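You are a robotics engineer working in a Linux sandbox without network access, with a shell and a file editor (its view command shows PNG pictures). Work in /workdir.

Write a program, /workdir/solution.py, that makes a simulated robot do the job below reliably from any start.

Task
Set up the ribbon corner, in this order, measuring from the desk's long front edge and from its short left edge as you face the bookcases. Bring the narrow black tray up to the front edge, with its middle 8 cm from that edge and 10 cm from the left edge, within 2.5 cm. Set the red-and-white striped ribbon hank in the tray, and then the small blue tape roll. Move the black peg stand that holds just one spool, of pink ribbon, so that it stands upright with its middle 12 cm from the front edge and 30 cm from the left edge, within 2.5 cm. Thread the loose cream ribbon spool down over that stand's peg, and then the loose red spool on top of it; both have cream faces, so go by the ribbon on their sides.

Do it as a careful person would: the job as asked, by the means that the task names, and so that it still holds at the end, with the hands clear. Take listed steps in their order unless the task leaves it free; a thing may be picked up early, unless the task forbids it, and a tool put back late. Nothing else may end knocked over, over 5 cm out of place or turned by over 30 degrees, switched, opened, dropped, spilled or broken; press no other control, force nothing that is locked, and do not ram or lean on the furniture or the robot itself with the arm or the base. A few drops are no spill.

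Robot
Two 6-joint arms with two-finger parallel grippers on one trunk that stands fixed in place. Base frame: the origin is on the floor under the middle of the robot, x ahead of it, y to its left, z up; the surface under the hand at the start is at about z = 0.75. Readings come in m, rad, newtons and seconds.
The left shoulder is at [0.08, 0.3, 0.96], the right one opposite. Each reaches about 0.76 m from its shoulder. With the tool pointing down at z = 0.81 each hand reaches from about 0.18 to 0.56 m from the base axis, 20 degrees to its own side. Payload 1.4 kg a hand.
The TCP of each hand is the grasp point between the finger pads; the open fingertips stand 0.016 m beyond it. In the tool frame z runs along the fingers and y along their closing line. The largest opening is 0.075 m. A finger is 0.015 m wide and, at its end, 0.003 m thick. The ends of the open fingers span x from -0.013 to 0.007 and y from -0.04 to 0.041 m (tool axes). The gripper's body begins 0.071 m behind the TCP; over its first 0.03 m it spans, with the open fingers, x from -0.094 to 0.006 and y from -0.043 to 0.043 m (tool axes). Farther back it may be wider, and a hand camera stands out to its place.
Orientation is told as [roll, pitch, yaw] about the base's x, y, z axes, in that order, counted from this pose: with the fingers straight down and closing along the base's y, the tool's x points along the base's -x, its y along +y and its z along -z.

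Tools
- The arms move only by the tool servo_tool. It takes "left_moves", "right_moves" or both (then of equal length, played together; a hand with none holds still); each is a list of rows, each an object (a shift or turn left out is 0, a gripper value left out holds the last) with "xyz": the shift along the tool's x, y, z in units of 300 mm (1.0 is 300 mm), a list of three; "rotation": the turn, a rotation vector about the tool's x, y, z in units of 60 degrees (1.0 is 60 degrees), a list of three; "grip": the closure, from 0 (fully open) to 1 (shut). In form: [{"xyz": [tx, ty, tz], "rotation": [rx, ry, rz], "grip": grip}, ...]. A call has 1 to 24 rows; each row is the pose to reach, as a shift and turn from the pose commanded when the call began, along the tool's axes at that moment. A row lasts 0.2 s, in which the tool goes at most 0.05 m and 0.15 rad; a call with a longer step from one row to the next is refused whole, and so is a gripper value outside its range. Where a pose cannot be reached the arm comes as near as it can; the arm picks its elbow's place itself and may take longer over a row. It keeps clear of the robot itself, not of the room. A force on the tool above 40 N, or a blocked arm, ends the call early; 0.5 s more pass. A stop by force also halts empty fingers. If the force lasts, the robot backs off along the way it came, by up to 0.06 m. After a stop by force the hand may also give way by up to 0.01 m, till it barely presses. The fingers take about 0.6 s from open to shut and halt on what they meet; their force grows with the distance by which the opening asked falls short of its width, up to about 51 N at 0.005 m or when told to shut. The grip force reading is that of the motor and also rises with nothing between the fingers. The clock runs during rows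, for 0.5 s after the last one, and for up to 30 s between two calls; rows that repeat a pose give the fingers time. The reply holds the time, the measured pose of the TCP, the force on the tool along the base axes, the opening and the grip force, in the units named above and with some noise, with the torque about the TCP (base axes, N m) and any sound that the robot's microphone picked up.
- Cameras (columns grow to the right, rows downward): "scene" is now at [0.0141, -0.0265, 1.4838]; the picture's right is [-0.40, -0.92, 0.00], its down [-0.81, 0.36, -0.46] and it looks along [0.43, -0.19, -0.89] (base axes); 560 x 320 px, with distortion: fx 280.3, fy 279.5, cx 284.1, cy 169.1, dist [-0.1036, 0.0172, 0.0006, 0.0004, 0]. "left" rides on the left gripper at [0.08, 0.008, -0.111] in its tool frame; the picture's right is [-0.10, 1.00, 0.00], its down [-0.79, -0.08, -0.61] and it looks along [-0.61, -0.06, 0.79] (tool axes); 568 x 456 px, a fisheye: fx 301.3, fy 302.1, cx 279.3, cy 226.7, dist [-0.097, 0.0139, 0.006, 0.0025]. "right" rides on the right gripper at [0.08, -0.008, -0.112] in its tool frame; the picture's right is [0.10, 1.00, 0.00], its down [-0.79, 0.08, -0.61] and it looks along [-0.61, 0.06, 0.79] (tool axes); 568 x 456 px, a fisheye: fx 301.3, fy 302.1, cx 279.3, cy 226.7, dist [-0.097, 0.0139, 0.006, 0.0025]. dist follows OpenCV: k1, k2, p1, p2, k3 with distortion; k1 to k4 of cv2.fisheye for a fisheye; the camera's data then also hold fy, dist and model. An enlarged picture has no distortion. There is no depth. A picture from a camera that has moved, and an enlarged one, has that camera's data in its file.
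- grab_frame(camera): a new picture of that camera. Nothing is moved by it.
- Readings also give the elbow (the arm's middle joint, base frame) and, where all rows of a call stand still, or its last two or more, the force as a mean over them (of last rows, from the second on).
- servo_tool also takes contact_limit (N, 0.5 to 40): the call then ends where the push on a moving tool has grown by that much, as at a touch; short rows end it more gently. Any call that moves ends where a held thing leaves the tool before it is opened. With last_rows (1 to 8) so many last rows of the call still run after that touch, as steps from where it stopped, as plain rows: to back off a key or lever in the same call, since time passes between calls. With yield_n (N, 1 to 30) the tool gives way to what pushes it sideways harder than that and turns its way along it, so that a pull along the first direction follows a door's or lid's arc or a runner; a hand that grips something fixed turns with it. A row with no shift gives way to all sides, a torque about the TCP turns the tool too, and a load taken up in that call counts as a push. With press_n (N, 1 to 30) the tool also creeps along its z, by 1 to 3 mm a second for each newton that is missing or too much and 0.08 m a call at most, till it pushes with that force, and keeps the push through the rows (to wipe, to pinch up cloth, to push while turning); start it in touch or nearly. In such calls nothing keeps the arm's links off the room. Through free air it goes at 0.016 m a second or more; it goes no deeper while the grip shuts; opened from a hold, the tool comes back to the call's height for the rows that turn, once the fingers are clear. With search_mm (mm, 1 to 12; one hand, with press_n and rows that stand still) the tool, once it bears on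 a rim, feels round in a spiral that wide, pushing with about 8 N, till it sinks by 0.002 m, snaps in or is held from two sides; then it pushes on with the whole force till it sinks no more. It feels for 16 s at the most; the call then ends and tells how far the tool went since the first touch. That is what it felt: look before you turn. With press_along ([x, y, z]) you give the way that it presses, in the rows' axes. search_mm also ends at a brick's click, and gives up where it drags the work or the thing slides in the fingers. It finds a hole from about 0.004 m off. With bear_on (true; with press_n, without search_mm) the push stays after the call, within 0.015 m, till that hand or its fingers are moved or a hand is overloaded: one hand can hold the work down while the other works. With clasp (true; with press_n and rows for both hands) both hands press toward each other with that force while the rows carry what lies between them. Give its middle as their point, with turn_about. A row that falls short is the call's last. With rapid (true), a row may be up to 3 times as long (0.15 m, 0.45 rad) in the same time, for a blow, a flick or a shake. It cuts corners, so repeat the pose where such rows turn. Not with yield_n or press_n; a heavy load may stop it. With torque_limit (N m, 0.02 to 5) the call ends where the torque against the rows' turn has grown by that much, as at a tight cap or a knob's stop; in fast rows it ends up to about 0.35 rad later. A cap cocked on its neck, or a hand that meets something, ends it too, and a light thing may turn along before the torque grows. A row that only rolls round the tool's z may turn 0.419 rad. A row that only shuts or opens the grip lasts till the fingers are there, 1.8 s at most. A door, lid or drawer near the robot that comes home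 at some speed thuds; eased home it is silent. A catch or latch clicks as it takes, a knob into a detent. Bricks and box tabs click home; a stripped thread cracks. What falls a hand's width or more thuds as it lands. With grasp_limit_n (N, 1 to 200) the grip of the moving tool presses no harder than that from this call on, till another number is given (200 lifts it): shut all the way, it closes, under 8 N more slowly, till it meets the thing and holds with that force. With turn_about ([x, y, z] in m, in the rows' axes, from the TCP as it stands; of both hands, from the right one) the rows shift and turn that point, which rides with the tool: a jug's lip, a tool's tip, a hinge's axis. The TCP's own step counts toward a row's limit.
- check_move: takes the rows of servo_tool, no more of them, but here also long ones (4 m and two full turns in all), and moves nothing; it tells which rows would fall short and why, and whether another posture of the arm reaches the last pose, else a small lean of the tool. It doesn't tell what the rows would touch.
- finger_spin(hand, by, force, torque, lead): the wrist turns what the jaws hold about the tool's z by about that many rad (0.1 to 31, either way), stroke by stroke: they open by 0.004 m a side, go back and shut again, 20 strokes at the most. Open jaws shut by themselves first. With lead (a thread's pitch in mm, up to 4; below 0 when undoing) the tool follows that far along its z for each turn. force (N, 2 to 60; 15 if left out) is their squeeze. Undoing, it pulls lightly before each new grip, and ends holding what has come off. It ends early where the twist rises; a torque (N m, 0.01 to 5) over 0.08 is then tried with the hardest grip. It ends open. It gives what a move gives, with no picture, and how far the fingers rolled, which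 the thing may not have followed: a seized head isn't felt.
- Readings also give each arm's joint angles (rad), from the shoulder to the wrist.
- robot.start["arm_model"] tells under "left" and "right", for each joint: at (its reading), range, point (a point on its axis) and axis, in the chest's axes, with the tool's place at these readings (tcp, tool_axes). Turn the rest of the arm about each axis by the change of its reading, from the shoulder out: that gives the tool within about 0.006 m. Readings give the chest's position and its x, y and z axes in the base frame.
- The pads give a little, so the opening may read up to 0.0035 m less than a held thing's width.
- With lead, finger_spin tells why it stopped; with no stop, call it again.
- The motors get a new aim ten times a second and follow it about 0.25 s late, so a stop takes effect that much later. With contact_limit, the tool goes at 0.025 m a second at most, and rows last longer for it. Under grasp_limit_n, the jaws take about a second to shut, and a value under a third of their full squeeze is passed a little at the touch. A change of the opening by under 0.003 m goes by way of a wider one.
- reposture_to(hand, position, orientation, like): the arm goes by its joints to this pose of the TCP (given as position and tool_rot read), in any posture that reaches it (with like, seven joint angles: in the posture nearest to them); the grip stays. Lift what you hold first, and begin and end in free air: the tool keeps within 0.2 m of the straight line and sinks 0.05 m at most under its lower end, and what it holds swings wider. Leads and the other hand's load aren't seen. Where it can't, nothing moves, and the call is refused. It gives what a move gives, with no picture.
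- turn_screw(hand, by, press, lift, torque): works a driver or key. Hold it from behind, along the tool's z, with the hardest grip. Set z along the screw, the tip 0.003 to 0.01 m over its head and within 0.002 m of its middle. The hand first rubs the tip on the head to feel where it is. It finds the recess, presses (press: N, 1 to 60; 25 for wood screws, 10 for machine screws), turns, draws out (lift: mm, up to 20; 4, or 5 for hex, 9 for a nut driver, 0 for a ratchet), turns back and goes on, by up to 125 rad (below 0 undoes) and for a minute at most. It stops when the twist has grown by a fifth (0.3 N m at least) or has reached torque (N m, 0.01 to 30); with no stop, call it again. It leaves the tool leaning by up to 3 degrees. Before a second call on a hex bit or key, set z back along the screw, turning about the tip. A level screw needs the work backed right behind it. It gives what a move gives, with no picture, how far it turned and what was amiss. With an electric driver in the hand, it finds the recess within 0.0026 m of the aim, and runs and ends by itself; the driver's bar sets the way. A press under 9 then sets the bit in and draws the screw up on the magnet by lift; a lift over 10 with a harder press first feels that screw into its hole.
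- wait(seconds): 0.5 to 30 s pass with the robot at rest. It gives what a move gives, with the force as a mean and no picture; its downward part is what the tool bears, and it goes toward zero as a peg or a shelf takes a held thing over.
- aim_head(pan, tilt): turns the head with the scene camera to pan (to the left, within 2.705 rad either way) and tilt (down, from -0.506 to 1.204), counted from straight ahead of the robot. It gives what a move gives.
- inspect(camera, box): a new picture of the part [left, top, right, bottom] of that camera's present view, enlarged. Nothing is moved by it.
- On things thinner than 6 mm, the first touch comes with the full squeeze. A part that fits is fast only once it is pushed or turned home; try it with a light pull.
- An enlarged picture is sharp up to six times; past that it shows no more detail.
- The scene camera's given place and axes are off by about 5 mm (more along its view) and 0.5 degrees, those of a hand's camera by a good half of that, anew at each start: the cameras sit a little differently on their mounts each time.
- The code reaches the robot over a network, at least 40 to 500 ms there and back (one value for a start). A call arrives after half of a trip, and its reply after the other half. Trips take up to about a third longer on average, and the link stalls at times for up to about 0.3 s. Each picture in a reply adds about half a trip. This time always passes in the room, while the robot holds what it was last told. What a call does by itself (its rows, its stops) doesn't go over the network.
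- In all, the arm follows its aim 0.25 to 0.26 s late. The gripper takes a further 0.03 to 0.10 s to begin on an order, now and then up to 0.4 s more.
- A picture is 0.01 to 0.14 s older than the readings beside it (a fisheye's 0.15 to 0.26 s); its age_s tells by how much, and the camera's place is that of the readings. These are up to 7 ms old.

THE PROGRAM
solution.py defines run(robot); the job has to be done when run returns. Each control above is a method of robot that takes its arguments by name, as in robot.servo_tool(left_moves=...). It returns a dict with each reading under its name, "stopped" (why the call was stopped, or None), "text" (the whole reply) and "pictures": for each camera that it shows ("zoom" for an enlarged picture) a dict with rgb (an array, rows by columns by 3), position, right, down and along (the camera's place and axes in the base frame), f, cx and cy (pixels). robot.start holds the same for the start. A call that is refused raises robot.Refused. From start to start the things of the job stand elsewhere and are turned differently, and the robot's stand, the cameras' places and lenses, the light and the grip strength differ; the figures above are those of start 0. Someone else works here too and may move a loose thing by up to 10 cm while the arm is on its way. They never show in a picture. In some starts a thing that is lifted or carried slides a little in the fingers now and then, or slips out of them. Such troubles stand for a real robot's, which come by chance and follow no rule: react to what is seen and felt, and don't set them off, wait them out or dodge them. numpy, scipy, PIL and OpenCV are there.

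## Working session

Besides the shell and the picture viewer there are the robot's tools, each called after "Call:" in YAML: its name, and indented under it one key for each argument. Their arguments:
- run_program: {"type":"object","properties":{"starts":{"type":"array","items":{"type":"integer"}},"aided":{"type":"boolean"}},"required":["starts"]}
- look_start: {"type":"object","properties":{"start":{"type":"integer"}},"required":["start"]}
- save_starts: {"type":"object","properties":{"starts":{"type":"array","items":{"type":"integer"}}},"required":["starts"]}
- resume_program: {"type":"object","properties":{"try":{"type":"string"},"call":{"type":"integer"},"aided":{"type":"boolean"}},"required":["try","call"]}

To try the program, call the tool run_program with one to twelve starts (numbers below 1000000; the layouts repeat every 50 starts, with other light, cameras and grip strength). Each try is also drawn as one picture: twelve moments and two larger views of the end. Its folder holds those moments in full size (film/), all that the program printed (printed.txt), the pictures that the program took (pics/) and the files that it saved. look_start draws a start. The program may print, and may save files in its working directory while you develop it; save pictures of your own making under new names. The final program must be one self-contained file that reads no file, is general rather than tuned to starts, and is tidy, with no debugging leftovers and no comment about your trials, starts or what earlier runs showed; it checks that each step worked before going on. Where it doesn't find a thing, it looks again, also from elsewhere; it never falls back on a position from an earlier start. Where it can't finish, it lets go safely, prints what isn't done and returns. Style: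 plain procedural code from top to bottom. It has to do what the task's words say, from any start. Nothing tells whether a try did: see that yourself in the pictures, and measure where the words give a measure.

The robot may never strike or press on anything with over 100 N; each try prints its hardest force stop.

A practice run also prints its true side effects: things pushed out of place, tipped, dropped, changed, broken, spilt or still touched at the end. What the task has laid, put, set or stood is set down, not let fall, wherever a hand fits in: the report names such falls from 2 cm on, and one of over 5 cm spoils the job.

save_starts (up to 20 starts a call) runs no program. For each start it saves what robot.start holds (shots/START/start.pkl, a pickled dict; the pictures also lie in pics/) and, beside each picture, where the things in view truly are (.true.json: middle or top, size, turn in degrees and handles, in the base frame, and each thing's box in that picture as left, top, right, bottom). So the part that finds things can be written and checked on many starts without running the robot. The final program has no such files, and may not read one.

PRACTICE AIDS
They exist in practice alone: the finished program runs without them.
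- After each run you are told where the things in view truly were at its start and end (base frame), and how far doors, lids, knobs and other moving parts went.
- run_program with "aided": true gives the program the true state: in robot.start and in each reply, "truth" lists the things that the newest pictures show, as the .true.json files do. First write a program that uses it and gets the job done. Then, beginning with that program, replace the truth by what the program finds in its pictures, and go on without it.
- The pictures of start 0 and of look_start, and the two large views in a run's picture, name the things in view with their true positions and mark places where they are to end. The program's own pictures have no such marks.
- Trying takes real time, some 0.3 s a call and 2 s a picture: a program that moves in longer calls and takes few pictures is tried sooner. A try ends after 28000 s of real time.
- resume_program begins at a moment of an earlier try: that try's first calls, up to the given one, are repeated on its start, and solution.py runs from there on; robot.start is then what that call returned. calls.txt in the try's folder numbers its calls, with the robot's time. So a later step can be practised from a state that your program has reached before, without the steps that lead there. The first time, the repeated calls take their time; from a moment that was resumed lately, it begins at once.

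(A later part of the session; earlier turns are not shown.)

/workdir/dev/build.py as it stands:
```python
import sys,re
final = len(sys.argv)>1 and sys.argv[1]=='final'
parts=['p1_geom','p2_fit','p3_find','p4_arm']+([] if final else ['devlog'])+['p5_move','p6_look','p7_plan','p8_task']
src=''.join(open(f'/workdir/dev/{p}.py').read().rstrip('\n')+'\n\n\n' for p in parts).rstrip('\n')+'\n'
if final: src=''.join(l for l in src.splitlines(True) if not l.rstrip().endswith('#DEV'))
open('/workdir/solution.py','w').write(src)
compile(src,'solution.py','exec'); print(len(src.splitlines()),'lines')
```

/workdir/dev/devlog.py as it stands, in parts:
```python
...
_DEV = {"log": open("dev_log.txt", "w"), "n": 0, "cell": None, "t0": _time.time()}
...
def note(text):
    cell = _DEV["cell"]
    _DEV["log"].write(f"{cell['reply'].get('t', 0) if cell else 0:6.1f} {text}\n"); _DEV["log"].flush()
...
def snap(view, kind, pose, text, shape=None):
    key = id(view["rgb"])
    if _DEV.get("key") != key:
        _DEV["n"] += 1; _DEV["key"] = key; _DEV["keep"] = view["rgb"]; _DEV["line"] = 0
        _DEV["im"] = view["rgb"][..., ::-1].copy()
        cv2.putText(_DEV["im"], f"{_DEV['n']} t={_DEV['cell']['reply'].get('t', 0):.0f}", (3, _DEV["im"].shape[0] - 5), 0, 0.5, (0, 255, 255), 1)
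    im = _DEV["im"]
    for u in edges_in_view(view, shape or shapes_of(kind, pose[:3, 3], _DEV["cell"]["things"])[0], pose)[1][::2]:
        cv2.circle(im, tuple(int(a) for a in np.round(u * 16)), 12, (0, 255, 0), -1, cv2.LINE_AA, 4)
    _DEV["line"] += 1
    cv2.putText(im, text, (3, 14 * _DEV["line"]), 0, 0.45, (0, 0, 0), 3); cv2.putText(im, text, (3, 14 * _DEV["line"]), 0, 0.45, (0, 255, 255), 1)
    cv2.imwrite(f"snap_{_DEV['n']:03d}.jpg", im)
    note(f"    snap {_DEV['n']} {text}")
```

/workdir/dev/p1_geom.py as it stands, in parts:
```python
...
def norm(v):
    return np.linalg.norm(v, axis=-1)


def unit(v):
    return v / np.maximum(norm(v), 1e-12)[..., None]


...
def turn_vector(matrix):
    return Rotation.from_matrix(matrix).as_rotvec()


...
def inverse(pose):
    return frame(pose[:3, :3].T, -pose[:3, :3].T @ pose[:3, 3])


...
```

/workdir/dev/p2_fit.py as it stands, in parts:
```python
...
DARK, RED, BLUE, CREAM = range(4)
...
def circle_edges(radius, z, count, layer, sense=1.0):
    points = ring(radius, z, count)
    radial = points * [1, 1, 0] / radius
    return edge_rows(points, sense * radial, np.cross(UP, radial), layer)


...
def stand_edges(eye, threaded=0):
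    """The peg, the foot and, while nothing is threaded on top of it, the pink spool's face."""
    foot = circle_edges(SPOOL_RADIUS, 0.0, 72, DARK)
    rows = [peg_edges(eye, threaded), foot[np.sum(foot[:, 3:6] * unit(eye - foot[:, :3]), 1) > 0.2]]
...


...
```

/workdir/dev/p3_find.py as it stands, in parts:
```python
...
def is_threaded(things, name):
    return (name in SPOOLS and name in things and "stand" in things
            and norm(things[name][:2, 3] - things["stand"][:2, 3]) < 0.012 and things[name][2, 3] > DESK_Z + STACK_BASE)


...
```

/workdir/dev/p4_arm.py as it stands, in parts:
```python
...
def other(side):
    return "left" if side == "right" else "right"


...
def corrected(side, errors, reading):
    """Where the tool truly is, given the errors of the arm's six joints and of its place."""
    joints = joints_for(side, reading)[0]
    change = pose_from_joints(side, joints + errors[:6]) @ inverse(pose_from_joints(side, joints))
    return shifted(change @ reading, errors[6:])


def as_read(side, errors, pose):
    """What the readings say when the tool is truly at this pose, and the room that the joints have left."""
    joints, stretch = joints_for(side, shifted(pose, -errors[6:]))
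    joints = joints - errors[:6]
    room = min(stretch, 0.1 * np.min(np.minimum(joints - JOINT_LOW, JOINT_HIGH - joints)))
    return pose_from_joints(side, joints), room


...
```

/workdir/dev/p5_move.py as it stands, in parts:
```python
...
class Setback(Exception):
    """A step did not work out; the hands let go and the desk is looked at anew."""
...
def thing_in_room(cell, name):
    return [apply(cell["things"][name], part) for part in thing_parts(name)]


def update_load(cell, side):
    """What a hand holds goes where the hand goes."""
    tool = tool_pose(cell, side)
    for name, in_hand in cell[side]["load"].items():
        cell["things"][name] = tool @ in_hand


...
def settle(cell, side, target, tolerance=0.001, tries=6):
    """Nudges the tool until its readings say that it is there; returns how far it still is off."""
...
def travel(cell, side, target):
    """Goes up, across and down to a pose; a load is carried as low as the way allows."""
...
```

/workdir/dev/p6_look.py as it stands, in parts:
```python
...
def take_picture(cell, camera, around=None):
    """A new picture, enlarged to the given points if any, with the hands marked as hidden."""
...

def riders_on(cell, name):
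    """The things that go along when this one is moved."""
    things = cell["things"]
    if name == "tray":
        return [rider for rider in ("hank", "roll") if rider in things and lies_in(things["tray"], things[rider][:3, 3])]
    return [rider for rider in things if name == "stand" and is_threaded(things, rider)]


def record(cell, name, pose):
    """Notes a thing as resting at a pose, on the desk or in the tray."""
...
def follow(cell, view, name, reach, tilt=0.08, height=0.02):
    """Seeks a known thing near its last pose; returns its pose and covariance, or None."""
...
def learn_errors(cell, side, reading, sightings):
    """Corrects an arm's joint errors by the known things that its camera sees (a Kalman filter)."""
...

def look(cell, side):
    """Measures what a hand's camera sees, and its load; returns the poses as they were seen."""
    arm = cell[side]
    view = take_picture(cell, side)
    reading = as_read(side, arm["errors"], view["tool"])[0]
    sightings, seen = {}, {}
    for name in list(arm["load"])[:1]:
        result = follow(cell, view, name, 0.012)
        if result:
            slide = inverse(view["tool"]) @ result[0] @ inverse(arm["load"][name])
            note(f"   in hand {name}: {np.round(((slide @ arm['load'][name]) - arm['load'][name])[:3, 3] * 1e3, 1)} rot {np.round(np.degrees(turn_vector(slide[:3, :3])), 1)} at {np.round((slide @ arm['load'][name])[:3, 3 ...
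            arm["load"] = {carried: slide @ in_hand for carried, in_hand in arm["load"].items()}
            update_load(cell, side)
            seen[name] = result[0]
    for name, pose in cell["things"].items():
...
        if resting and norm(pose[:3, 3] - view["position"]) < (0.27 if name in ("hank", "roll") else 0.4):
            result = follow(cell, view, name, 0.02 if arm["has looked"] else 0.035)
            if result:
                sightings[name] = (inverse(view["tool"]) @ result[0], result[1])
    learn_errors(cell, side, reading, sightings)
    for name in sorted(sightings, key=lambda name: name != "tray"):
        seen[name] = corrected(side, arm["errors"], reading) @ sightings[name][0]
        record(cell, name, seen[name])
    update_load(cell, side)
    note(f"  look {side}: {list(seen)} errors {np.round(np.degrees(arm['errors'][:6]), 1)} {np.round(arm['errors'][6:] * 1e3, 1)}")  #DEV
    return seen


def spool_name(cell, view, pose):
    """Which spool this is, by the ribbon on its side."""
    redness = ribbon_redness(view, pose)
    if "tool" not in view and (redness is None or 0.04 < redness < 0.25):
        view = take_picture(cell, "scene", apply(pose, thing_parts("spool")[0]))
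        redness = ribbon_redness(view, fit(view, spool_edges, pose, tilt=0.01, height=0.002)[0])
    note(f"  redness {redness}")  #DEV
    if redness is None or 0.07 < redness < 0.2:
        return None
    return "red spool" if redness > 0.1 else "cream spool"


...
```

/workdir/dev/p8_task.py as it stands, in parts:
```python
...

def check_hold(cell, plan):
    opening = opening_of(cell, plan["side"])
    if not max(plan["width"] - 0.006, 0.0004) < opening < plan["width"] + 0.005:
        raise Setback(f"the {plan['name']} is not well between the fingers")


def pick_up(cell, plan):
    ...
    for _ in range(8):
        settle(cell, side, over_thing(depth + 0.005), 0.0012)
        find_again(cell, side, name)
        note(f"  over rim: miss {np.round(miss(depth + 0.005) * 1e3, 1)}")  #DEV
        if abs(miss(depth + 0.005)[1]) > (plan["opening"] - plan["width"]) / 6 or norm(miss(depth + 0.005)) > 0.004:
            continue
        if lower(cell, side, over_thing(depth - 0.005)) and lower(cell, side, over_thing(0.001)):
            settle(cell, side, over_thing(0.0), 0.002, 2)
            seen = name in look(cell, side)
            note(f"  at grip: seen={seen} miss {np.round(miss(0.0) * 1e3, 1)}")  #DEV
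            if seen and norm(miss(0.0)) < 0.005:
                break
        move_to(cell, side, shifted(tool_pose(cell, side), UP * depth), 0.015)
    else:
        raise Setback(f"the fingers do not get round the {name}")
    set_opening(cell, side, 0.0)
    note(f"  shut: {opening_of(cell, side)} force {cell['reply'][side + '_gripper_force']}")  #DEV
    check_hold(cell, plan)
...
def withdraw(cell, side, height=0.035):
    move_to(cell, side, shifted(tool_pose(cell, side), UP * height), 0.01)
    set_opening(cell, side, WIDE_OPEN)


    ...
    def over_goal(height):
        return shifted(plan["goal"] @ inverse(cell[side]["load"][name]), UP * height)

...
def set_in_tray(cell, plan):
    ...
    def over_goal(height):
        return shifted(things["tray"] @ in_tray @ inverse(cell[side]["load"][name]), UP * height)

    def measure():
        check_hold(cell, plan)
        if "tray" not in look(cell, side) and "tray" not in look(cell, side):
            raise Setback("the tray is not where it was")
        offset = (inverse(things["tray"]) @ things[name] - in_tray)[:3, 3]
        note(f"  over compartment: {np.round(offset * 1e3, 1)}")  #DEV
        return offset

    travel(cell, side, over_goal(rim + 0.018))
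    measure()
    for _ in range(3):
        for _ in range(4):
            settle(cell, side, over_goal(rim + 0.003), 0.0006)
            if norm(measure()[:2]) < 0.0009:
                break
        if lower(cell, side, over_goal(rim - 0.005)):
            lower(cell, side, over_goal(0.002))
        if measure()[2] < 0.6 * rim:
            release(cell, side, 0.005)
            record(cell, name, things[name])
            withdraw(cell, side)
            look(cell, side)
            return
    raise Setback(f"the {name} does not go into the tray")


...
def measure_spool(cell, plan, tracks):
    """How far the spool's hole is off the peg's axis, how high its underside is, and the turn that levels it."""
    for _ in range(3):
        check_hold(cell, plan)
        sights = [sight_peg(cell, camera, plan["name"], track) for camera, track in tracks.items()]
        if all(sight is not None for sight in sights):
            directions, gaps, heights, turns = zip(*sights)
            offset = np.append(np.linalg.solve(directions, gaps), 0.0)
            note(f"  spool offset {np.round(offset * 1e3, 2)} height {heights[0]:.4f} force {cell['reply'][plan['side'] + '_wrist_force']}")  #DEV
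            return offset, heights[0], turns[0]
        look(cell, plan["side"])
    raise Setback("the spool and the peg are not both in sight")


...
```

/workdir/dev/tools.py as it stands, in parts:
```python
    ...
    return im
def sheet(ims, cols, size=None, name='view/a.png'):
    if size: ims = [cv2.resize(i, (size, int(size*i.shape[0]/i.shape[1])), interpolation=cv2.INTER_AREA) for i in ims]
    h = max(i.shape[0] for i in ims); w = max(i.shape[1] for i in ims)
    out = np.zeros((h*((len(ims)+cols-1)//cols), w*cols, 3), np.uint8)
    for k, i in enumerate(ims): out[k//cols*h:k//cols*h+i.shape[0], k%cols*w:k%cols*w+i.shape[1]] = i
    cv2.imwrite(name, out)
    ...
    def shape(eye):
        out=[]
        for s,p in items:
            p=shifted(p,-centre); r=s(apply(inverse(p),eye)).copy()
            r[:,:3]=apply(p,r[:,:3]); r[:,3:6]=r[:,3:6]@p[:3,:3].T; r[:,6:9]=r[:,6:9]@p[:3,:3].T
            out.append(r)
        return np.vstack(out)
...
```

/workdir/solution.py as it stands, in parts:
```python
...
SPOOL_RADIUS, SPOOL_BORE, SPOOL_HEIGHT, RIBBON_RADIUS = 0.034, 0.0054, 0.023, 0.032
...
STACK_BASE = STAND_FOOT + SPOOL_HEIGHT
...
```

Call:
run_program:
  starts: [0]

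```text
start 0: the program crashed; ended at 22 s after 11 calls; force stops 0; side effects: none; picture: runs/015_start0/film.png
truly, at the start (base frame, m): ribbon tray middle [0.437, 0.101, 0.758], turned 0.0 degrees; white packing desk middle [0.755, -0.95, 0.375], turned -90.0 degrees; striped ribbon hank middle [0.577, 0.169, 0.757], turned 132.0 degrees; ribbon tray top [0.437, 0.101, 0.754], turned 0.0 degrees; washi tape roll middle [0.48, -0.032, 0.758], turned 129.0 degrees; tall ribbon stand middle [0.563, -0.115, 0.82], turned -112.0 degrees; ribbon spool middle [0.507, -0.239, 0.762], turned -133.0 degrees; ribbon spool middle [0.401, -0.202, 0.762], turned 84.0 degrees; sheet of tissue paper middle [0.405, -0.44, 0.75], its own corners [[0.305, -0.315, 0.75], [0.305, -0.565, 0.75], [0.505, -0.565, 0.75], [0.505, -0.315, 0.75]], 100% lying open; ribbon spool middle [0.563, -0.115, 0.77], turned -112.0 degrees; flat yellow parcel middle [0.703, -0.478, 0.757], turned -32.0 degrees; flat pink parcel middle [0.708, -0.484, 0.764], turned -31.0 degrees; bubble wrap sheet middle [0.699, -0.495, 0.752], turned -90.0 degrees; small filled mailer middle [0.748, -0.477, 0.833], turned -90.0 degrees; crumpled filled mailer middle [0.826, -0.288, 0.85], turned -90.0 degrees
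truly, at the end (base frame, m): ribbon tray middle [0.437, 0.101, 0.758], turned 0.0 degrees; white packing desk middle [0.755, -0.95, 0.375], turned -90.0 degrees; striped ribbon hank middle [0.577, 0.169, 0.757], turned 132.0 degrees; ribbon tray top [0.437, 0.101, 0.754], turned 0.0 degrees; washi tape roll middle [0.48, -0.032, 0.758], turned 129.0 degrees; tall ribbon stand middle [0.563, -0.115, 0.82], turned -112.0 degrees; ribbon spool middle [0.507, -0.239, 0.762], turned -133.0 degrees; ribbon spool middle [0.401, -0.202, 0.762], turned 84.0 degrees; sheet of tissue paper middle [0.405, -0.44, 0.75], its own corners [[0.305, -0.315, 0.75], [0.305, -0.565, 0.75], [0.505, -0.565, 0.75], [0.505, -0.315, 0.75]], 100% lying open; ribbon spool middle [0.563, -0.115, 0.77], turned -112.0 degrees; flat yellow parcel middle [0.703, -0.478, 0.757], turned -32.0 degrees; flat pink parcel middle [0.708, -0.484, 0.764], turned -31.0 degrees; bubble wrap sheet middle [0.699, -0.495, 0.752], turned -90.0 degrees; small filled mailer middle [0.748, -0.477, 0.833], turned -90.0 degrees
Traceback (most recent call last):
  File "solution.py", line 1545, in run
    do_step(cell, to_do[0])
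    ~~~~~~~^^^^^^^^^^^^^^^^
  File "solution.py", line 1491, in do_step
    pick_up(cell, plan)
    ~~~~~~~^^^^^^^^^^^^
  File "solution.py", line 1225, in pick_up
    find_again(cell, side, name)
    ~~~~~~~~~~^^^^^^^^^^^^^^^^^^
  File "solution.py", line 1201, in find_again
    if name not in look(cell, side) and name not in look(cell, side):
                   ~~~~^^^^^^^^^^^^
  File "solution.py", line 985, in look
    result = follow(cell, view, name, 0.02 if arm["has looked"] else 0.035)
  File "solution.py", line 933, in follow
    if len(edges_in_view(view, shape, pose)[0]) < 0.25 * len(shape(apply(inverse(pose), view["position"]))):
           ~~~~~~~~~~~~~^^^^^^^^^^^^^^^^^^^
  File "solution.py", line 292, in edges_in_view
    rows = shape(apply(inverse(pose), view["position"]))
  File "solution.py", line 267, in stand_edges
    return np.vstack(rows + [circle_edges(SPOOL_RADIUS, STACK_BASE, 72, CREAM)] * (threaded == 0))
                            ~~~~~~~~~~~~~~~~~~~~~~~~~~~~~~~~~~~~~~~~~~~~~~~~~~~~^~~~~~~~~~~~~~~~~
TypeError: can't multiply sequence by non-int of type 'numpy.bool'
```

```bash
cd /workdir; python3 - <<'E'
p='dev/p2_fit.py'; s=open(p).read()
s=s.replace('''    return np.vstack(rows + [circle_edges(SPOOL_RADIUS, STACK_BASE, 72, CREAM)] * (threaded == 0))''','''    return np.vstack(rows if threaded else rows + [circle_edges(SPOOL_RADIUS, STACK_BASE, 72, CREAM)])''')
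open(p,'w').write(s)
E
cat > dev/ed.py <<'E'
def sub(p,a,b,n=1):
    p='/workdir/dev/'+p+'.py'; s=open(p).read(); assert a in s,(p,a); open(p,'w').write(s.replace(a,b) if n==0 else s.replace(a,b,n))
def between(p,a,b,new):
    p='/workdir/dev/'+p+'.py'; s=open(p).read(); i=s.index(a); j=s.index(b,i) if b else len(s); open(p,'w').write(s[:i]+new+s[j:])
E
python3 dev/build.py; python3 -m pyflakes solution.py 2>&1 | head
```

```text
1550 lines
python3.13: No module named pyflakes
```

Call:
run_program:
  starts: [0]

```text
start 0: the program ran to its end; ended at 620 s after 416 calls; force stops 0; side effects: none; picture: runs/016_start0/film.png
truly, at the start (base frame, m): ribbon tray middle [0.437, 0.101, 0.758], turned 0.0 degrees; white packing desk middle [0.755, -0.95, 0.375], turned -90.0 degrees; striped ribbon hank middle [0.577, 0.169, 0.757], turned 132.0 degrees; ribbon tray top [0.437, 0.101, 0.754], turned 0.0 degrees; washi tape roll middle [0.48, -0.032, 0.758], turned 129.0 degrees; tall ribbon stand middle [0.563, -0.115, 0.82], turned -112.0 degrees; ribbon spool middle [0.507, -0.239, 0.762], turned -133.0 degrees; ribbon spool middle [0.401, -0.202, 0.762], turned 84.0 degrees; sheet of tissue paper middle [0.405, -0.44, 0.75], its own corners [[0.305, -0.315, 0.75], [0.305, -0.565, 0.75], [0.505, -0.565, 0.75], [0.505, -0.315, 0.75]], 100% lying open; ribbon spool middle [0.563, -0.115, 0.77], turned -112.0 degrees; flat yellow parcel middle [0.703, -0.478, 0.757], turned -32.0 degrees; flat pink parcel middle [0.708, -0.484, 0.764], turned -31.0 degrees; bubble wrap sheet middle [0.699, -0.495, 0.752], turned -90.0 degrees; small filled mailer middle [0.748, -0.477, 0.833], turned -90.0 degrees; crumpled filled mailer middle [0.826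, -0.288, 0.85], turned -90.0 degrees
truly, at the end (base frame, m): ribbon tray middle [0.389, 0.079, 0.758], turned 0.0 degrees; white packing desk middle [0.755, -0.95, 0.375], turned -90.0 degrees; striped ribbon hank middle [0.388, 0.037, 0.761], turned -179.0 degrees; ribbon tray top [0.389, 0.079, 0.754], turned 0.0 degrees; washi tape roll middle [0.479, -0.017, 0.758], turned 135.0 degrees; tall ribbon stand middle [0.563, -0.115, 0.82], turned -112.0 degrees; ribbon spool middle [0.507, -0.239, 0.762], turned -133.0 degrees; ribbon spool middle [0.401, -0.202, 0.762], turned 84.0 degrees; sheet of tissue paper middle [0.405, -0.44, 0.75], its own corners [[0.305, -0.315, 0.75], [0.305, -0.565, 0.75], [0.505, -0.565, 0.75], [0.505, -0.315, 0.75]], 100% lying open; flat yellow parcel middle [0.703, -0.478, 0.757], turned -32.0 degrees; flat pink parcel middle [0.708, -0.484, 0.764], turned -31.0 degrees; ribbon spool middle [0.563, -0.115, 0.77], turned -112.0 degrees; bubble wrap sheet middle [0.699, -0.495, 0.752], turned -90.0 degrees; small filled mailer middle [0.748, -0.477, 0.833], turned -90.0 degrees
Trying again: the roll does not go into the tray
Trying again: the roll does not go into the tray
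Trying again: the right hand was stopped: stopped in row 4 (right hand): the arm was blocked (hand on something outside); the commanded pose is now the measured one
Not done: tray, roll, stand, cream spool, red spool
```

```bash
cd /workdir; grep -v "snap\|tilt \[\|  = " runs/016_start0/dev_log.txt | cut -c1-170 | sed -n '1,150p'
```

```text
   8.7 desk raw [0.2929 0.2007] -0.004 closer (array([0.2918, 0.2005]), np.float64(-0.009))
   8.7   redness 0.8079047203063965
   8.7   redness -0.017479490488767624
   8.7 STEP tray
   8.7  plan tray: cost 0.00 left pick [ 0.448  0.1    0.769 -1.586 -0.     0.   ] place [ 0.371  0.1    0.769 -1.58  -0.     0.   ] width 0.0557
   8.7  travel left to [ 0.448  0.1    0.822 -1.586 -0.     0.   ] z=0.921 stops=2 cost=0.35
  22.0    mount [-1.55 -0.96  3.56] share 1.00
  22.0   look left: ['tray', 'hank'] errors [ 1.2  0.5 -0.7  0.6 -0.2  0. ] [ 6.4 -1.9  0.1]
  24.3   look left: ['tray', 'hank'] errors [ 1.3  0.6 -0.7  0.8 -0.3 -0.1] [ 7.3 -2.   0.1]
  27.7   settle left n=1 miss=[ 0.7  0.1 -0.5] twist=0.3
  27.7   look left: ['tray', 'hank'] errors [ 1.3  0.6 -0.7  1.  -0.4 -0.1] [ 7.8 -2.2  0.1]
  27.7   over rim: miss [0.3 0.3 0.7]
  30.1   lower left miss=[ 1.9 -1.1  1.2] F=[-0.9, 1.5, 1.3]
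  31.6   lower left miss=[ 0.6 -0.3  0.6] F=[-2.2, 1.7, 0.5]
  31.6   settle left n=0 miss=[ 0.6 -0.3 -0.4] twist=0.2
  31.6   look left: ['tray', 'hank'] errors [ 1.3  0.6 -0.8  1.1 -0.4 -0.1] [ 8.1 -2.3  0.1]
  31.6   at grip: seen=True miss [-0.3  0.6  0.3]
  34.0   shut: 0.0553 force 33.9
  35.8    in hand tray: [0.1 0.  0.4] rot [-0.1 -0.  -0.1] at [ 1.3  0.  11. ]
  35.8   look left: ['tray', 'hank'] errors [ 1.3  0.6 -0.7  1.1 -0.4 -0.1] [ 8.1 -2.4  0.1]
  35.8  travel left to [ 0.371  0.099  0.789 -1.579  0.002  0.003] z=0.789 stops=2 cost=0.08
  39.7    in hand tray: [ 0.  -0.  -0.1] rot [0.1 0.  0. ] at [ 1.3  0.  11. ]
  39.7   look left: ['tray', 'stand', 'hank'] errors [ 1.   0.4 -0.1  0.9 -0.   0.4] [10.4 -1.   0.1]
  41.9   settle left n=1 miss=[-1.  -0.1 -0.8] twist=0.2
  41.9    in hand tray: [-0.   0.   0.1] rot [0. 0. 0.] at [ 1.3  0.1 11. ]
  41.9   look left: ['tray', 'stand', 'hank'] errors [ 1.   0.4 -0.1  0.9  0.2  0.4] [10.9 -0.8  0.2]
  44.0   settle left n=1 miss=[ 0.2 -0.2 -0.2] twist=0.2
  48.8  travel left to [ 0.33  0.43  0.92 -0.   -0.    0.  ] z=0.920 stops=2 cost=0.33
  55.8 STEP hank
  55.8  plan hank: cost 0.32 left pick [ 0.589  0.166  0.77  -0.866  0.489  0.   ] place [ 0.368  0.056  0.774 -0.01   0.489  0.   ] width 0.027
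  55.8  travel left to [ 0.589  0.166  0.822 -0.866  0.489  0.   ] z=0.920 stops=2 cost=0.37
  62.3   look left: ['hank'] errors [0.1 0.  0.2 0.8 0.1 1.1] [14.9  1.3  0.1]
  64.5   look left: ['hank'] errors [ 0.  -0.1  0.3  0.8  0.1  1.1] [14.6  0.6  0.1]
  68.2   settle left n=1 miss=[ 0.8  0.2 -0.7] twist=0.4
  68.2   look left: ['hank'] errors [ 0.1 -0.2  0.3  0.8  0.1  1.1] [14.6  0.6  0.1]
  68.2   over rim: miss [-0.1  0.3  1. ]
  70.6   lower left miss=[-1.6 -0.2 -1.9] F=[-0.2, 0.3, 2.0]
  72.1   lower left miss=[-0.3 -0.   0.9] F=[0.5, 0.6, 0.1]
  72.1   settle left n=0 miss=[-0.3 -0.  -0.1] twist=0.4
  72.1   look left: ['hank'] errors [ 0.1 -0.2  0.3  0.8  0.1  1. ] [14.3  0.4  0.2]
  72.1   at grip: seen=True miss [-0.9 -0.1  1. ]
  75.0   shut: 0.0241 force 29.1
  76.7    in hand hank: [ 0.3 -1.2  0.6] rot [-0.  -0.4 -0.3] at [ 4.3 -1.2 13.4]
  76.7   look left: ['hank'] errors [ 0.1 -0.2  0.3  0.8  0.1  1. ] [14.3  0.4  0.2]
  76.7  travel left to [ 0.367  0.057  0.806 -0.006  0.487  0.004] z=0.806 stops=2 cost=0.27
  83.9    in hand hank: [ 1.4  0.9 -2.1] rot [0.2 0.5 0.1] at [ 5.7 -0.3 11.2]
  83.9   look left: ['hank', 'tray', 'stand', 'red spool'] errors [ 0.1 -0.3  0.8  0.8 -0.   1. ] [15.3  1.6  0.2]
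  83.9   over compartment: [-4.4  4.5 30. ]
  87.4   settle left n=2 miss=[-0.3  0.3  0.3] twist=0.3
  87.4    in hand hank: [ 0.1 -0.  -0.2] rot [ 0.1  0.1 -0. ] at [ 5.8 -0.3 11. ]
  87.4   look left: ['hank', 'tray', 'red spool'] errors [ 0.2 -0.2  0.7  0.9 -0.2  1.2] [15.3  1.1  0.2]
  87.4   over compartment: [ 0.2 -0.2 14.9]
  89.6   lower left miss=[-0.7  1.3 -1.3] F=[0.4, 0.3, 1.4]
  91.1   lower left miss=[ 0.5 -0.7  0.9] F=[-1.0, 0.3, 1.3]
  91.1    in hand hank: [ 4.1 -1.  -5.8] rot [1.2 1.5 1.4] at [ 9.9 -1.3  5.2]
  91.1   look left: ['hank', 'tray', 'stand', 'red spool'] errors [ 0.2 -0.3  0.7  0.9 -0.1  1.1] [15.4  0.7  0.2]
  91.1   over compartment: [-6.3 -0.5  4.8]
  96.9   look left: ['tray', 'hank', 'red spool'] errors [ 0.2 -0.2  1.2  0.7  0.1  1. ] [15.4 -3.6  0.3]
  96.9  travel left to [ 0.33  0.43  0.92 -0.   -0.    0.  ] z=0.920 stops=2 cost=0.38
 104.6 STEP roll
 104.6  plan roll: cost 0.09 right pick [ 0.49  -0.035  0.77   1.571  0.262  0.   ] place [0.37  0.101 0.774 1.559 0.262 0.   ] width 0.035
 104.6  travel right to [ 0.49  -0.035  0.823  1.571  0.262  0.   ] z=0.922 stops=2 cost=0.45
 112.5    mount [1.98 3.06 1.94] share 0.88
 112.5   look right: ['roll'] errors [-0.7  0.6 -0.3 -0.8  0.5  0.1] [ 1.7  0.  -0.1]
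 114.6    mount [1.99 3.1  1.94] share 0.95
 114.6   look right: ['roll'] errors [-0.9  0.5 -0.3 -0.8  0.8 -0. ] [ 1.9 -0.2 -0.1]
 119.6   settle right n=2 miss=[0.5 0.5 1.6] twist=0.3
 119.6   look right: ['stand', 'roll', 'hank'] errors [-1.4  0.1  0.1  0.1  1.8 -0.7] [4.8 1.8 0.3]
 119.6   over rim: miss [-0.6  0.6  1.2]
 122.0   lower right miss=[ 1.2 -0.7  1. ] F=[3.2, 2.2, -1.2]
 123.5   lower right miss=[-0.1 -0.2 -0.8] F=[1.1, 0.1, 1.0]
 123.5   settle right n=0 miss=[-0.1 -0.2 -1.8] twist=0.4
 123.5   look right: ['stand', 'roll'] errors [-1.2  0.1  0.1  0.5  1.4 -0.8] [6.1 3.2 0.4]
 123.5   at grip: seen=True miss [ 1.1 -0.8  1.2]
 126.4   shut: 0.0347 force 30.5
 128.1    in hand roll: [ 0.1 -0.5 -2.2] rot [-1.4  0.5  0.3] at [ 2.9 -0.5  8.5]
 128.1   look right: ['roll', 'stand', 'hank'] errors [-1.1  0.2  0.1  0.3  1.2 -0.8] [5.6 3.2 0.3]
 128.1  travel right to [ 0.37   0.102  0.801  1.563  0.262 -0.023] z=0.816 stops=2 cost=0.24
 134.6    in hand roll: [ 1.4 -0.2 -2.2] rot [ 0.1  0.9 -0.1] at [ 4.2 -0.7  6.3]
 134.6   look right: ['roll', 'tray', 'hank'] errors [-1.  -0.1  0.4 -0.2  1.3 -1. ] [6.6 0.7 0.2]
 134.6   over compartment: [ 0.5 -3.4 33.9]
 143.3   settle right n=6 miss=[-1.  -0.7 -0.7] twist=0.3
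 143.3    in hand roll: [ 0.1 -0.1 -0.4] rot [-0.3 -0.1 -0. ] at [ 4.4 -0.8  5.9]
 143.3   look right: ['roll', 'tray', 'hank'] errors [-0.9 -0.2  0.8 -0.5  1.5 -1.3] [ 7.7 -2.4  0.2]
 143.3   over compartment: [ 0.4 -1.8 16.7]
 151.9   settle right n=6 miss=[-0.   0.5 -1.3] twist=0.1
 151.9    in hand roll: [ 0.2 -0.  -0.1] rot [ 0.3 -0.  -0.2] at [ 4.5 -0.8  5.8]
 151.9   look right: ['roll', 'tray', 'hank'] errors [-0.9 -0.3  0.8 -0.7  1.6 -1.4] [ 8.  -3.7  0.1]
 151.9   over compartment: [ 0.4 -1.7 17.3]
 160.3   settle right n=6 miss=[-0.8 -1.5 -0.9] twist=0.3
 160.3    in hand roll: [-0.1  0.   0. ] rot [-0.2 -0.4 -0. ] at [ 4.4 -0.8  5.8]
 160.3   look right: ['roll', 'tray', 'hank'] errors [-0.9 -0.3  0.9 -0.7  1.6 -1.5] [ 8.  -5.1  0.1]
 160.3   over compartment: [ 0.4 -0.9 16.4]
 162.3   settle right n=1 miss=[-0.1  0.4 -0.4] twist=0.2
 162.3    in hand roll: [ 0. -0. -0.] rot [-0.1 -0.1  0. ] at [ 4.5 -0.8  5.8]
 162.3   look right: ['roll', 'tray', 'hank'] errors [-0.9 -0.3  0.9 -0.8  1.7 -1.5] [ 8.1 -5.4  0.1]
 162.3   over compartment: [ 0.4 -0.2 16.5]
 164.5   lower right miss=[-0.5  0.1 -8.1] F=[-2.5, -5.9, 8.9]
 164.5    in hand roll: [-0.1  0.1 -0.1] rot [-1.  -3.3  0.2] at [ 4.4 -0.7  5.7]
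 164.5   look right: ['roll', 'tray', 'hank'] errors [-0.9 -0.4  0.9 -0.8  1.7 -1.6] [ 8.  -5.9  0.1]
 164.5   over compartment: [ 0.6 -0.6 16.5]
 173.1   settle right n=6 miss=[ 0.2 -0.4  1.1] twist=0.1
 173.1    in hand roll: [ 1.5  0.5 -2.1] rot [-5.  -1.4  1. ] at [ 5.9 -0.2  3.6]
 173.1   look right: ['roll', 'tray', 'hank'] errors [-0.9 -0.2  0.7 -0.8  1.8 -1.6] [ 7.7 -6.7  0.1]
 173.1   over compartment: [-0.1 -0.9 19.8]
 182.0   settle right n=6 miss=[-1.  -0.8 -0.8] twist=0.4
 182.0   look right: ['tray', 'hank'] errors [-0.6 -0.1  0.6 -0.7  1.9 -1.8] [ 6.7 -7.6  0.1]
 182.0   over compartment: [ 2.4  2.8 29.1]
 185.3   settle right n=2 miss=[-0.6 -0.1  0.1] twist=0.2
 185.3    in hand roll: [  8.2   0.6 -12. ] rot [-12.7   0.5   2.3] at [14.2  0.4 -8.4]
 185.3   look right: ['roll', 'tray', 'hank'] errors [-0.6 -0.1  0.6 -0.8  2.  -1.8] [ 6.7 -7.9  0. ]
 185.3   over compartment: [ 5.2 -8.8 39. ]
 190.5   settle right n=3 miss=[-0.2 -0.3 -0.1] twist=0.3
 190.5   look right: ['tray', 'hank'] errors [-0.7 -0.1  0.7 -0.8  2.  -1.8] [ 7.  -8.1 -0. ]
 190.5   over compartment: [ 33.6 -11.   54.7]
 194.7   lower right miss=[-11.7  -1.2 -23.6] F=[2.0, 3.6, 7.7]
 197.2   lower right miss=[-12.4  -6.5 -27.4] F=[-1.5, -4.7, 12.6]
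 197.2   look right: ['tray', 'hank'] errors [-0.8 -1.3  2.8 -1.6  1.6 -2. ] [ 8.8 -9.9  0.8]
 197.2   over compartment: [15.8 -7.4 31.9]
 205.8   settle right n=5 miss=[-0.   0.2  0. ] twist=0.2
 205.8   look right: ['tray', 'hank'] errors [-0.5 -1.2  3.1 -1.8  1.7 -2.2] [  8.3 -10.    0.8]
 205.8   over compartment: [27.6 -8.6 52.7]
 214.3   settle right n=6 miss=[0.3 1.2 0.7] twist=0.3
 214.3   look right: ['tray', 'hank'] errors [-0.5 -1.3  3.  -1.8  1.8 -2.2] [  8.2 -10.1   0.8]
 214.3   over compartment: [ 31.  -10.2  54.9]
 217.6   settle right n=2 miss=[ 0.2 -0.2 -0. ] twist=0.2
 217.6   look right: ['tray', 'hank'] errors [-0.5 -1.2  3.  -1.9  1.8 -2.2] [  8.2 -10.5   0.8]
 217.6   over compartment: [31.8 -9.4 55. ]
 217.6   settle right n=0 miss=[0.1 0.  0.1] twist=0.2
 217.6   look right: ['tray', 'hank'] errors [-0.5 -1.2  3.  -1.9  1.8 -2.3] [  8.2 -10.7   0.7]
 217.6   over compartment: [31.8 -9.5 55. ]
 222.4   lower right miss=[-15.7  -2.  -23.1] F=[2.4, 3.7, 6.4]
 224.9   lower right miss=[-15.4  -7.4 -25.9] F=[-0.3, -3.9, 11.3]
 224.9   look right: ['tray', 'hank'] errors [-0.5 -1.4  3.  -2.   1.7 -2.2] [  8.  -10.7   0.8]
 224.9   over compartment: [ 20.  -11.4  30.1]
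 224.9 SETBACK the roll does not go into the tray
 224.9  travel right to [ 0.487 -0.035  0.789  1.576  0.253  0.001] z=0.819 stops=2 cost=0.31
 233.3   settle right n=1 miss=[ 0.6 -0.3 -1.2] twist=0.2
 237.8  travel right to [ 0.33 -0.43  0.92 -0.   -0.    0.  ] z=0.920 stops=2 cost=0.42
 244.6 STEP tray
 244.6  plan tray: cost 0.08 right pick [0.42  0.037 0.77  1.487 0.262 0.   ] place [0.371 0.099 0.77  1.562 0.262 0.   ] width 0.0557
 244.6  travel right to [0.42  0.037 0.824 1.487 0.262 0.   ] z=0.923 stops=2 cost=0.48
 254.7   look right: ['tray', 'roll', 'hank'] errors [-0.3 -1.1  2.7 -2.6  2.3 -1.8] [ 12.8 -10.9   1.1]
 256.9   look right: ['tray', 'roll', 'hank'] errors [-0.2 -1.   2.6 -2.4  2.4 -1.9] [ 14.2 -10.7   1. ]
 262.6   settle right n=3 miss=[0.5 0.6 1.3] twist=0.1
 262.6   look right: ['tray', 'roll', 'hank'] errors [-0.1 -0.9  2.5 -2.2  2.4 -2. ] [ 15.  -10.5   1.1]
 262.6   over rim: miss [-0.6 -0.7 -1.9]
 264.9   lower right miss=[-1.4 -1.1 -4.3] F=[-0.8, -2.3, 0.9]
 270.1   settle right n=3 miss=[0.3 0.1 1.3] twist=0.3
 270.1   look right: ['tray', 'roll', 'hank'] errors [-0.  -1.   2.5 -2.1  2.5 -2. ] [ 15.5 -10.4   1.1]
```

```bash
cd /workdir; grep "snap" runs/016_start0/dev_log.txt | sed -n '28,75p' | awk '{printf "%s:%s %s %s | ", $1,$3,$4,$5}'; cat > dev/sh.py <<'E'
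import sys,cv2,numpy as np
run=sys.argv[1]; cols=int(sys.argv[2]); crop=None; args=sys.argv[3:]; scale=1.0
if args[0].startswith('c'): crop=[int(a) for a in args[0][1:].split(',')]; args=args[1:]
if args[0].startswith('s'): scale=float(args[0][1:]); args=args[1:]
ims=[]
for a in args:
    im=cv2.imread(f'runs/{run}/snap_{int(a):03d}.jpg')
    if crop: im=im[crop[1]:crop[3],crop[0]:crop[2]]
    im=cv2.resize(im,None,fx=scale,fy=scale,interpolation=cv2.INTER_CUBIC if scale>1 else cv2.INTER_AREA); cv2.putText(im,a,(3,im.shape[0]-20),0,0.6,(0,0,255),2); ims.append(im)
h=max(i.shape[0] for i in ims); w=max(i.shape[1] for i in ims)
out=np.zeros((h*((len(ims)+cols-1)//cols),w*cols,3),np.uint8)
for k,i in enumerate(ims): out[k//cols*h:k//cols*h+i.shape[0],k%cols*w:k%cols*w+i.shape[1]]=i
cv2.imwrite('view/a.png',out)
E
```

```text
55.8:9 red spool | 62.3:10 hank 0.69 | 64.5:11 hank 0.62 | 68.2:12 hank 0.60 | 72.1:13 hank 0.58 | 76.7:14 hank 0.60 | 83.9:15 hank 0.71 | 83.9:15 tray 1.00 | 83.9:15 stand 0.73 | 83.9:15 red spool | 87.4:16 hank 0.68 | 87.4:16 tray 1.00 | 87.4:16 red spool | 91.1:17 hank 0.89 | 91.1:17 tray 0.99 | 91.1:17 stand 0.77 | 91.1:17 red spool | 96.9:18 tray 1.00 | 96.9:18 hank 0.86 | 96.9:18 red spool | 104.6:19 tray 1.00 | 104.6:19 hank 0.97 | 104.6:19 roll 0.87 | 104.6:19 stand 0.92 | 104.6:19 cream spool | 104.6:19 red spool | 112.5:20 stand 0.40 | 112.5:20 roll 0.92 | 114.6:21 stand 0.38 | 114.6:21 roll 0.93 | 119.6:22 stand 0.83 | 119.6:22 roll 0.92 | 119.6:22 hank 0.79 | 123.5:23 stand 0.81 | 123.5:23 roll 0.90 | 128.1:24 roll 1.00 | 128.1:24 stand 0.78 | 128.1:24 hank 0.75 | 134.6:25 roll 0.91 | 134.6:25 tray 1.00 | 134.6:25 hank 0.79 | 143.3:26 roll 0.94 | 143.3:26 tray 1.00 | 143.3:26 hank 0.79 | 151.9:27 roll 0.94 | 151.9:27 tray 1.00 | 151.9:27 hank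 0.79 | 160.3:28 roll 0.90 | 
```

```bash
cd /workdir; python3 dev/sh.py 016_start0 3 c160,100,410,310 s2 13 14 16 17 23 24 26 29 30
```

```text
(no output)
```

View /workdir/view/a.png

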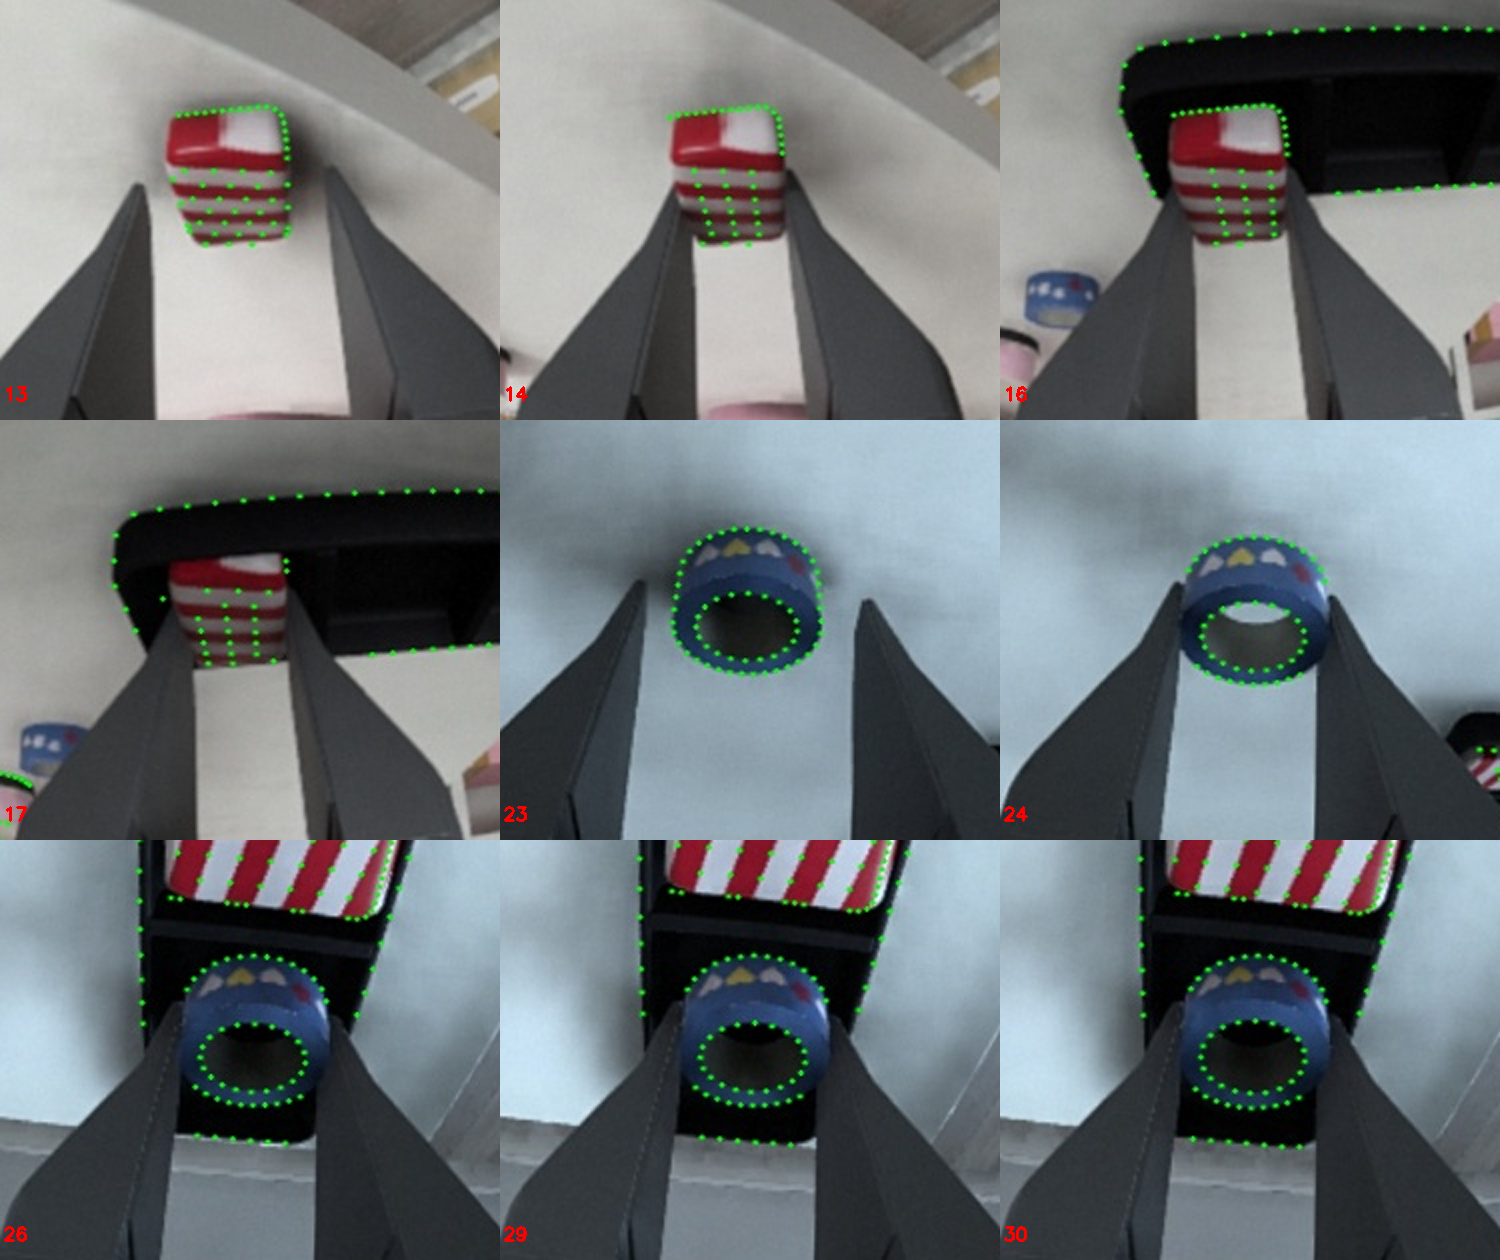

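```bash
cd /workdir; sed -n '30,100p' runs/016_start0/calls.txt | cut -c1-60 | paste - - - ; ls runs/016_start0/pics | head -5
```

```text
30 47.2 s servo_tool	31 48.8 s servo_tool	32 50.9 s servo_tool
33 55.8 s servo_tool	34 56.2 s inspect	35 60.4 s servo_tool
36 62.3 s servo_tool	37 62.7 s grab_frame	38 64.5 s servo_tool
39 64.9 s grab_frame	40 66.9 s servo_tool	41 68.2 s servo_tool
42 68.6 s grab_frame	43 70.6 s servo_tool	44 72.1 s servo_tool
45 72.5 s grab_frame	46 75.0 s servo_tool	47 76.7 s servo_tool
48 77.1 s grab_frame	49 78.9 s servo_tool	50 82.6 s servo_tool
51 83.9 s servo_tool	52 84.3 s grab_frame	53 86.1 s servo_tool
54 87.4 s servo_tool	55 87.8 s grab_frame	56 89.6 s servo_tool
57 91.1 s servo_tool	58 91.5 s grab_frame	59 93.5 s servo_tool
60 95.4 s servo_tool	61 96.9 s servo_tool	62 97.3 s grab_frame
63 99.5 s servo_tool	64 103.3 s servo_tool	65 104.6 s servo_tool
66 105.0 s inspect	67 110.6 s servo_tool	68 112.5 s servo_tool
69 112.9 s grab_frame	70 114.6 s servo_tool	71 115.0 s grab_frame
72 117.0 s servo_tool	73 118.3 s servo_tool	74 119.6 s servo_tool
75 120.0 s grab_frame	76 122.0 s servo_tool	77 123.5 s servo_tool
78 123.9 s grab_frame	79 126.4 s servo_tool	80 128.1 s servo_tool
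81 128.5 s grab_frame	82 130.4 s servo_tool	83 133.3 s servo_tool
84 134.6 s servo_tool	85 135.0 s grab_frame	86 136.8 s servo_tool
87 138.1 s servo_tool	88 139.4 s servo_tool	89 140.7 s servo_tool
90 142.0 s servo_tool	91 143.3 s servo_tool	92 143.7 s grab_frame
93 145.3 s servo_tool	94 146.7 s servo_tool	95 147.9 s servo_tool
96 149.2 s servo_tool	97 150.5 s servo_tool	98 151.9 s servo_tool
99 152.2 s grab_frame	100 153.8 s servo_tool	
000_left.json
000_left.png
000_right.json
000_right.png
000_scene.json
```

```bash
cd /workdir; python3 - <<'E'
exec(open('dev/ed.py').read())
between('p6_look','def look(cell','def spool_name','''def look(cell, side, closely_at=None):
    """Measures the resting things that a hand's camera sees, or one of them enlarged; returns their names."""
    arm = cell[side]
    view = take_picture(cell, side, closely_at and surroundings(cell, closely_at))
    reading = as_read(side, arm["errors"], view["tool"])[0]
    sightings = {}
    for name in [closely_at] if closely_at else list(cell["things"]):
        resting = name not in (*arm["load"], *cell[other(side)]["load"]) and not is_threaded(cell["things"], name)
        if resting and norm(cell["things"][name][:3, 3] - view["position"]) < (0.27 if name in ("hank", "roll") else 0.4):
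            result = follow(cell, view, name, 0.008 if closely_at else 0.02 if arm["has looked"] else 0.035)
            if result:
                sightings[name] = (inverse(view["tool"]) @ result[0], result[1])
                note(f"   rel {name} {np.round(sightings[name][0][:3, 3] * 1e3, 1)} zoom={bool(closely_at)}")  #DEV
    learn_errors(cell, side, reading, sightings)
    for name in sorted(sightings, key=lambda name: name != "tray"):
        record(cell, name, corrected(side, arm["errors"], reading) @ sightings[name][0])
    update_load(cell, side)
    note(f"  look {side}: {list(sightings)} errors {np.round(np.degrees(arm['errors'][:6]), 1)} {np.round(arm['errors'][6:] * 1e3, 1)}")  #DEV
    return list(sightings)


def look_at_load(cell, side):
    """Measures in an enlarged picture how the load sits between the fingers."""
    arm = cell[side]
    name = next(iter(arm["load"]))
    for _ in range(2):
        view = take_picture(cell, side, surroundings(cell, name))
        result = follow(cell, view, name, 0.012)
        if result:
            slide = inverse(view["tool"]) @ result[0] @ inverse(arm["load"][name])
            note(f"   in hand {name}: {np.round(((slide @ arm['load'][name]) - arm['load'][name])[:3, 3] * 1e3, 1)} rot {np.round(np.degrees(turn_vector(slide[:3, :3])), 1)} at {np.round((slide @ arm['load'][name])[:3, 3] * 1e3, 1)}")  #DEV
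            arm["load"] = {carried: slide @ in_hand for carried, in_hand in arm["load"].items()}
            return update_load(cell, side)
    raise Setback(f"the {name} is not seen between the fingers")


''')
sub('p6_look','def riders_on','''def surroundings(cell, name):
    points = np.vstack(thing_in_room(cell, name))
    return points + 0.008 * unit(points - points.mean(0))


def riders_on''')
sub('p8_task','''    check_hold(cell, plan)
    look(cell, side)


def release''','''    check_hold(cell, plan)
    look_at_load(cell, side)


def release''')
sub('p8_task','''            seen = name in look(cell, side)
''','''            look(cell, side)  #DEV
            seen = name in look(cell, side, name)
''')
sub('p8_task','''    look(cell, side)
    settle(cell, side, over_goal(0.007), 0.002, 3)
    look(cell, side)
''','''    look(cell, side)
    look_at_load(cell, side)
    settle(cell, side, over_goal(0.007), 0.002, 3)
    look(cell, side)
''')
sub('p8_task','''    travel(cell, side, over_goal(rim + 0.018))
    measure()
''','''    travel(cell, side, over_goal(rim + 0.018))
    look_at_load(cell, side)
    measure()
''')
sub('p8_task','''            withdraw(cell, side)
            look(cell, side)
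''','''            look(cell, side); look(cell, side, name)  #DEV
            withdraw(cell, side)
            look(cell, side)
            look(cell, side, name)  #DEV
''')
sub('p8_task','''        look(cell, plan["side"])
    raise''','''        look_at_load(cell, plan["side"])
    raise''')
sub('devlog','''    im = _DEV["im"]
''','''    if _DEV.get("dump", True) and "tool" in view and "dist" not in view:
        import pickle
        pickle.dump(({k: v for k, v in view.items() if k not in ("layers", "light")}, kind, pose, dict(_DEV["cell"]["things"])), open(f"view_{_DEV['n']:03d}.pkl", "wb"))
    im = _DEV["im"]
''')
E
sed -i 's/^ROUNDS = .*/ROUNDS = 6/' dev/p1_geom.py; python3 dev/build.py; cat runs/016_start0/pics/$(ls runs/016_start0/pics | grep zoom | grep json | head -1)
```

```text
1570 lines
{"position": [0.0257, 0.0, 1.4899], "right": [-0.0002, -1.0, 0.0], "down": [-0.8407, 0.0002, -0.5415], "along": [0.5415, -0.0001, -0.8407], "f": 573.0, "cx": 285.9, "cy": 114.1, "age_s": 0.038}
```

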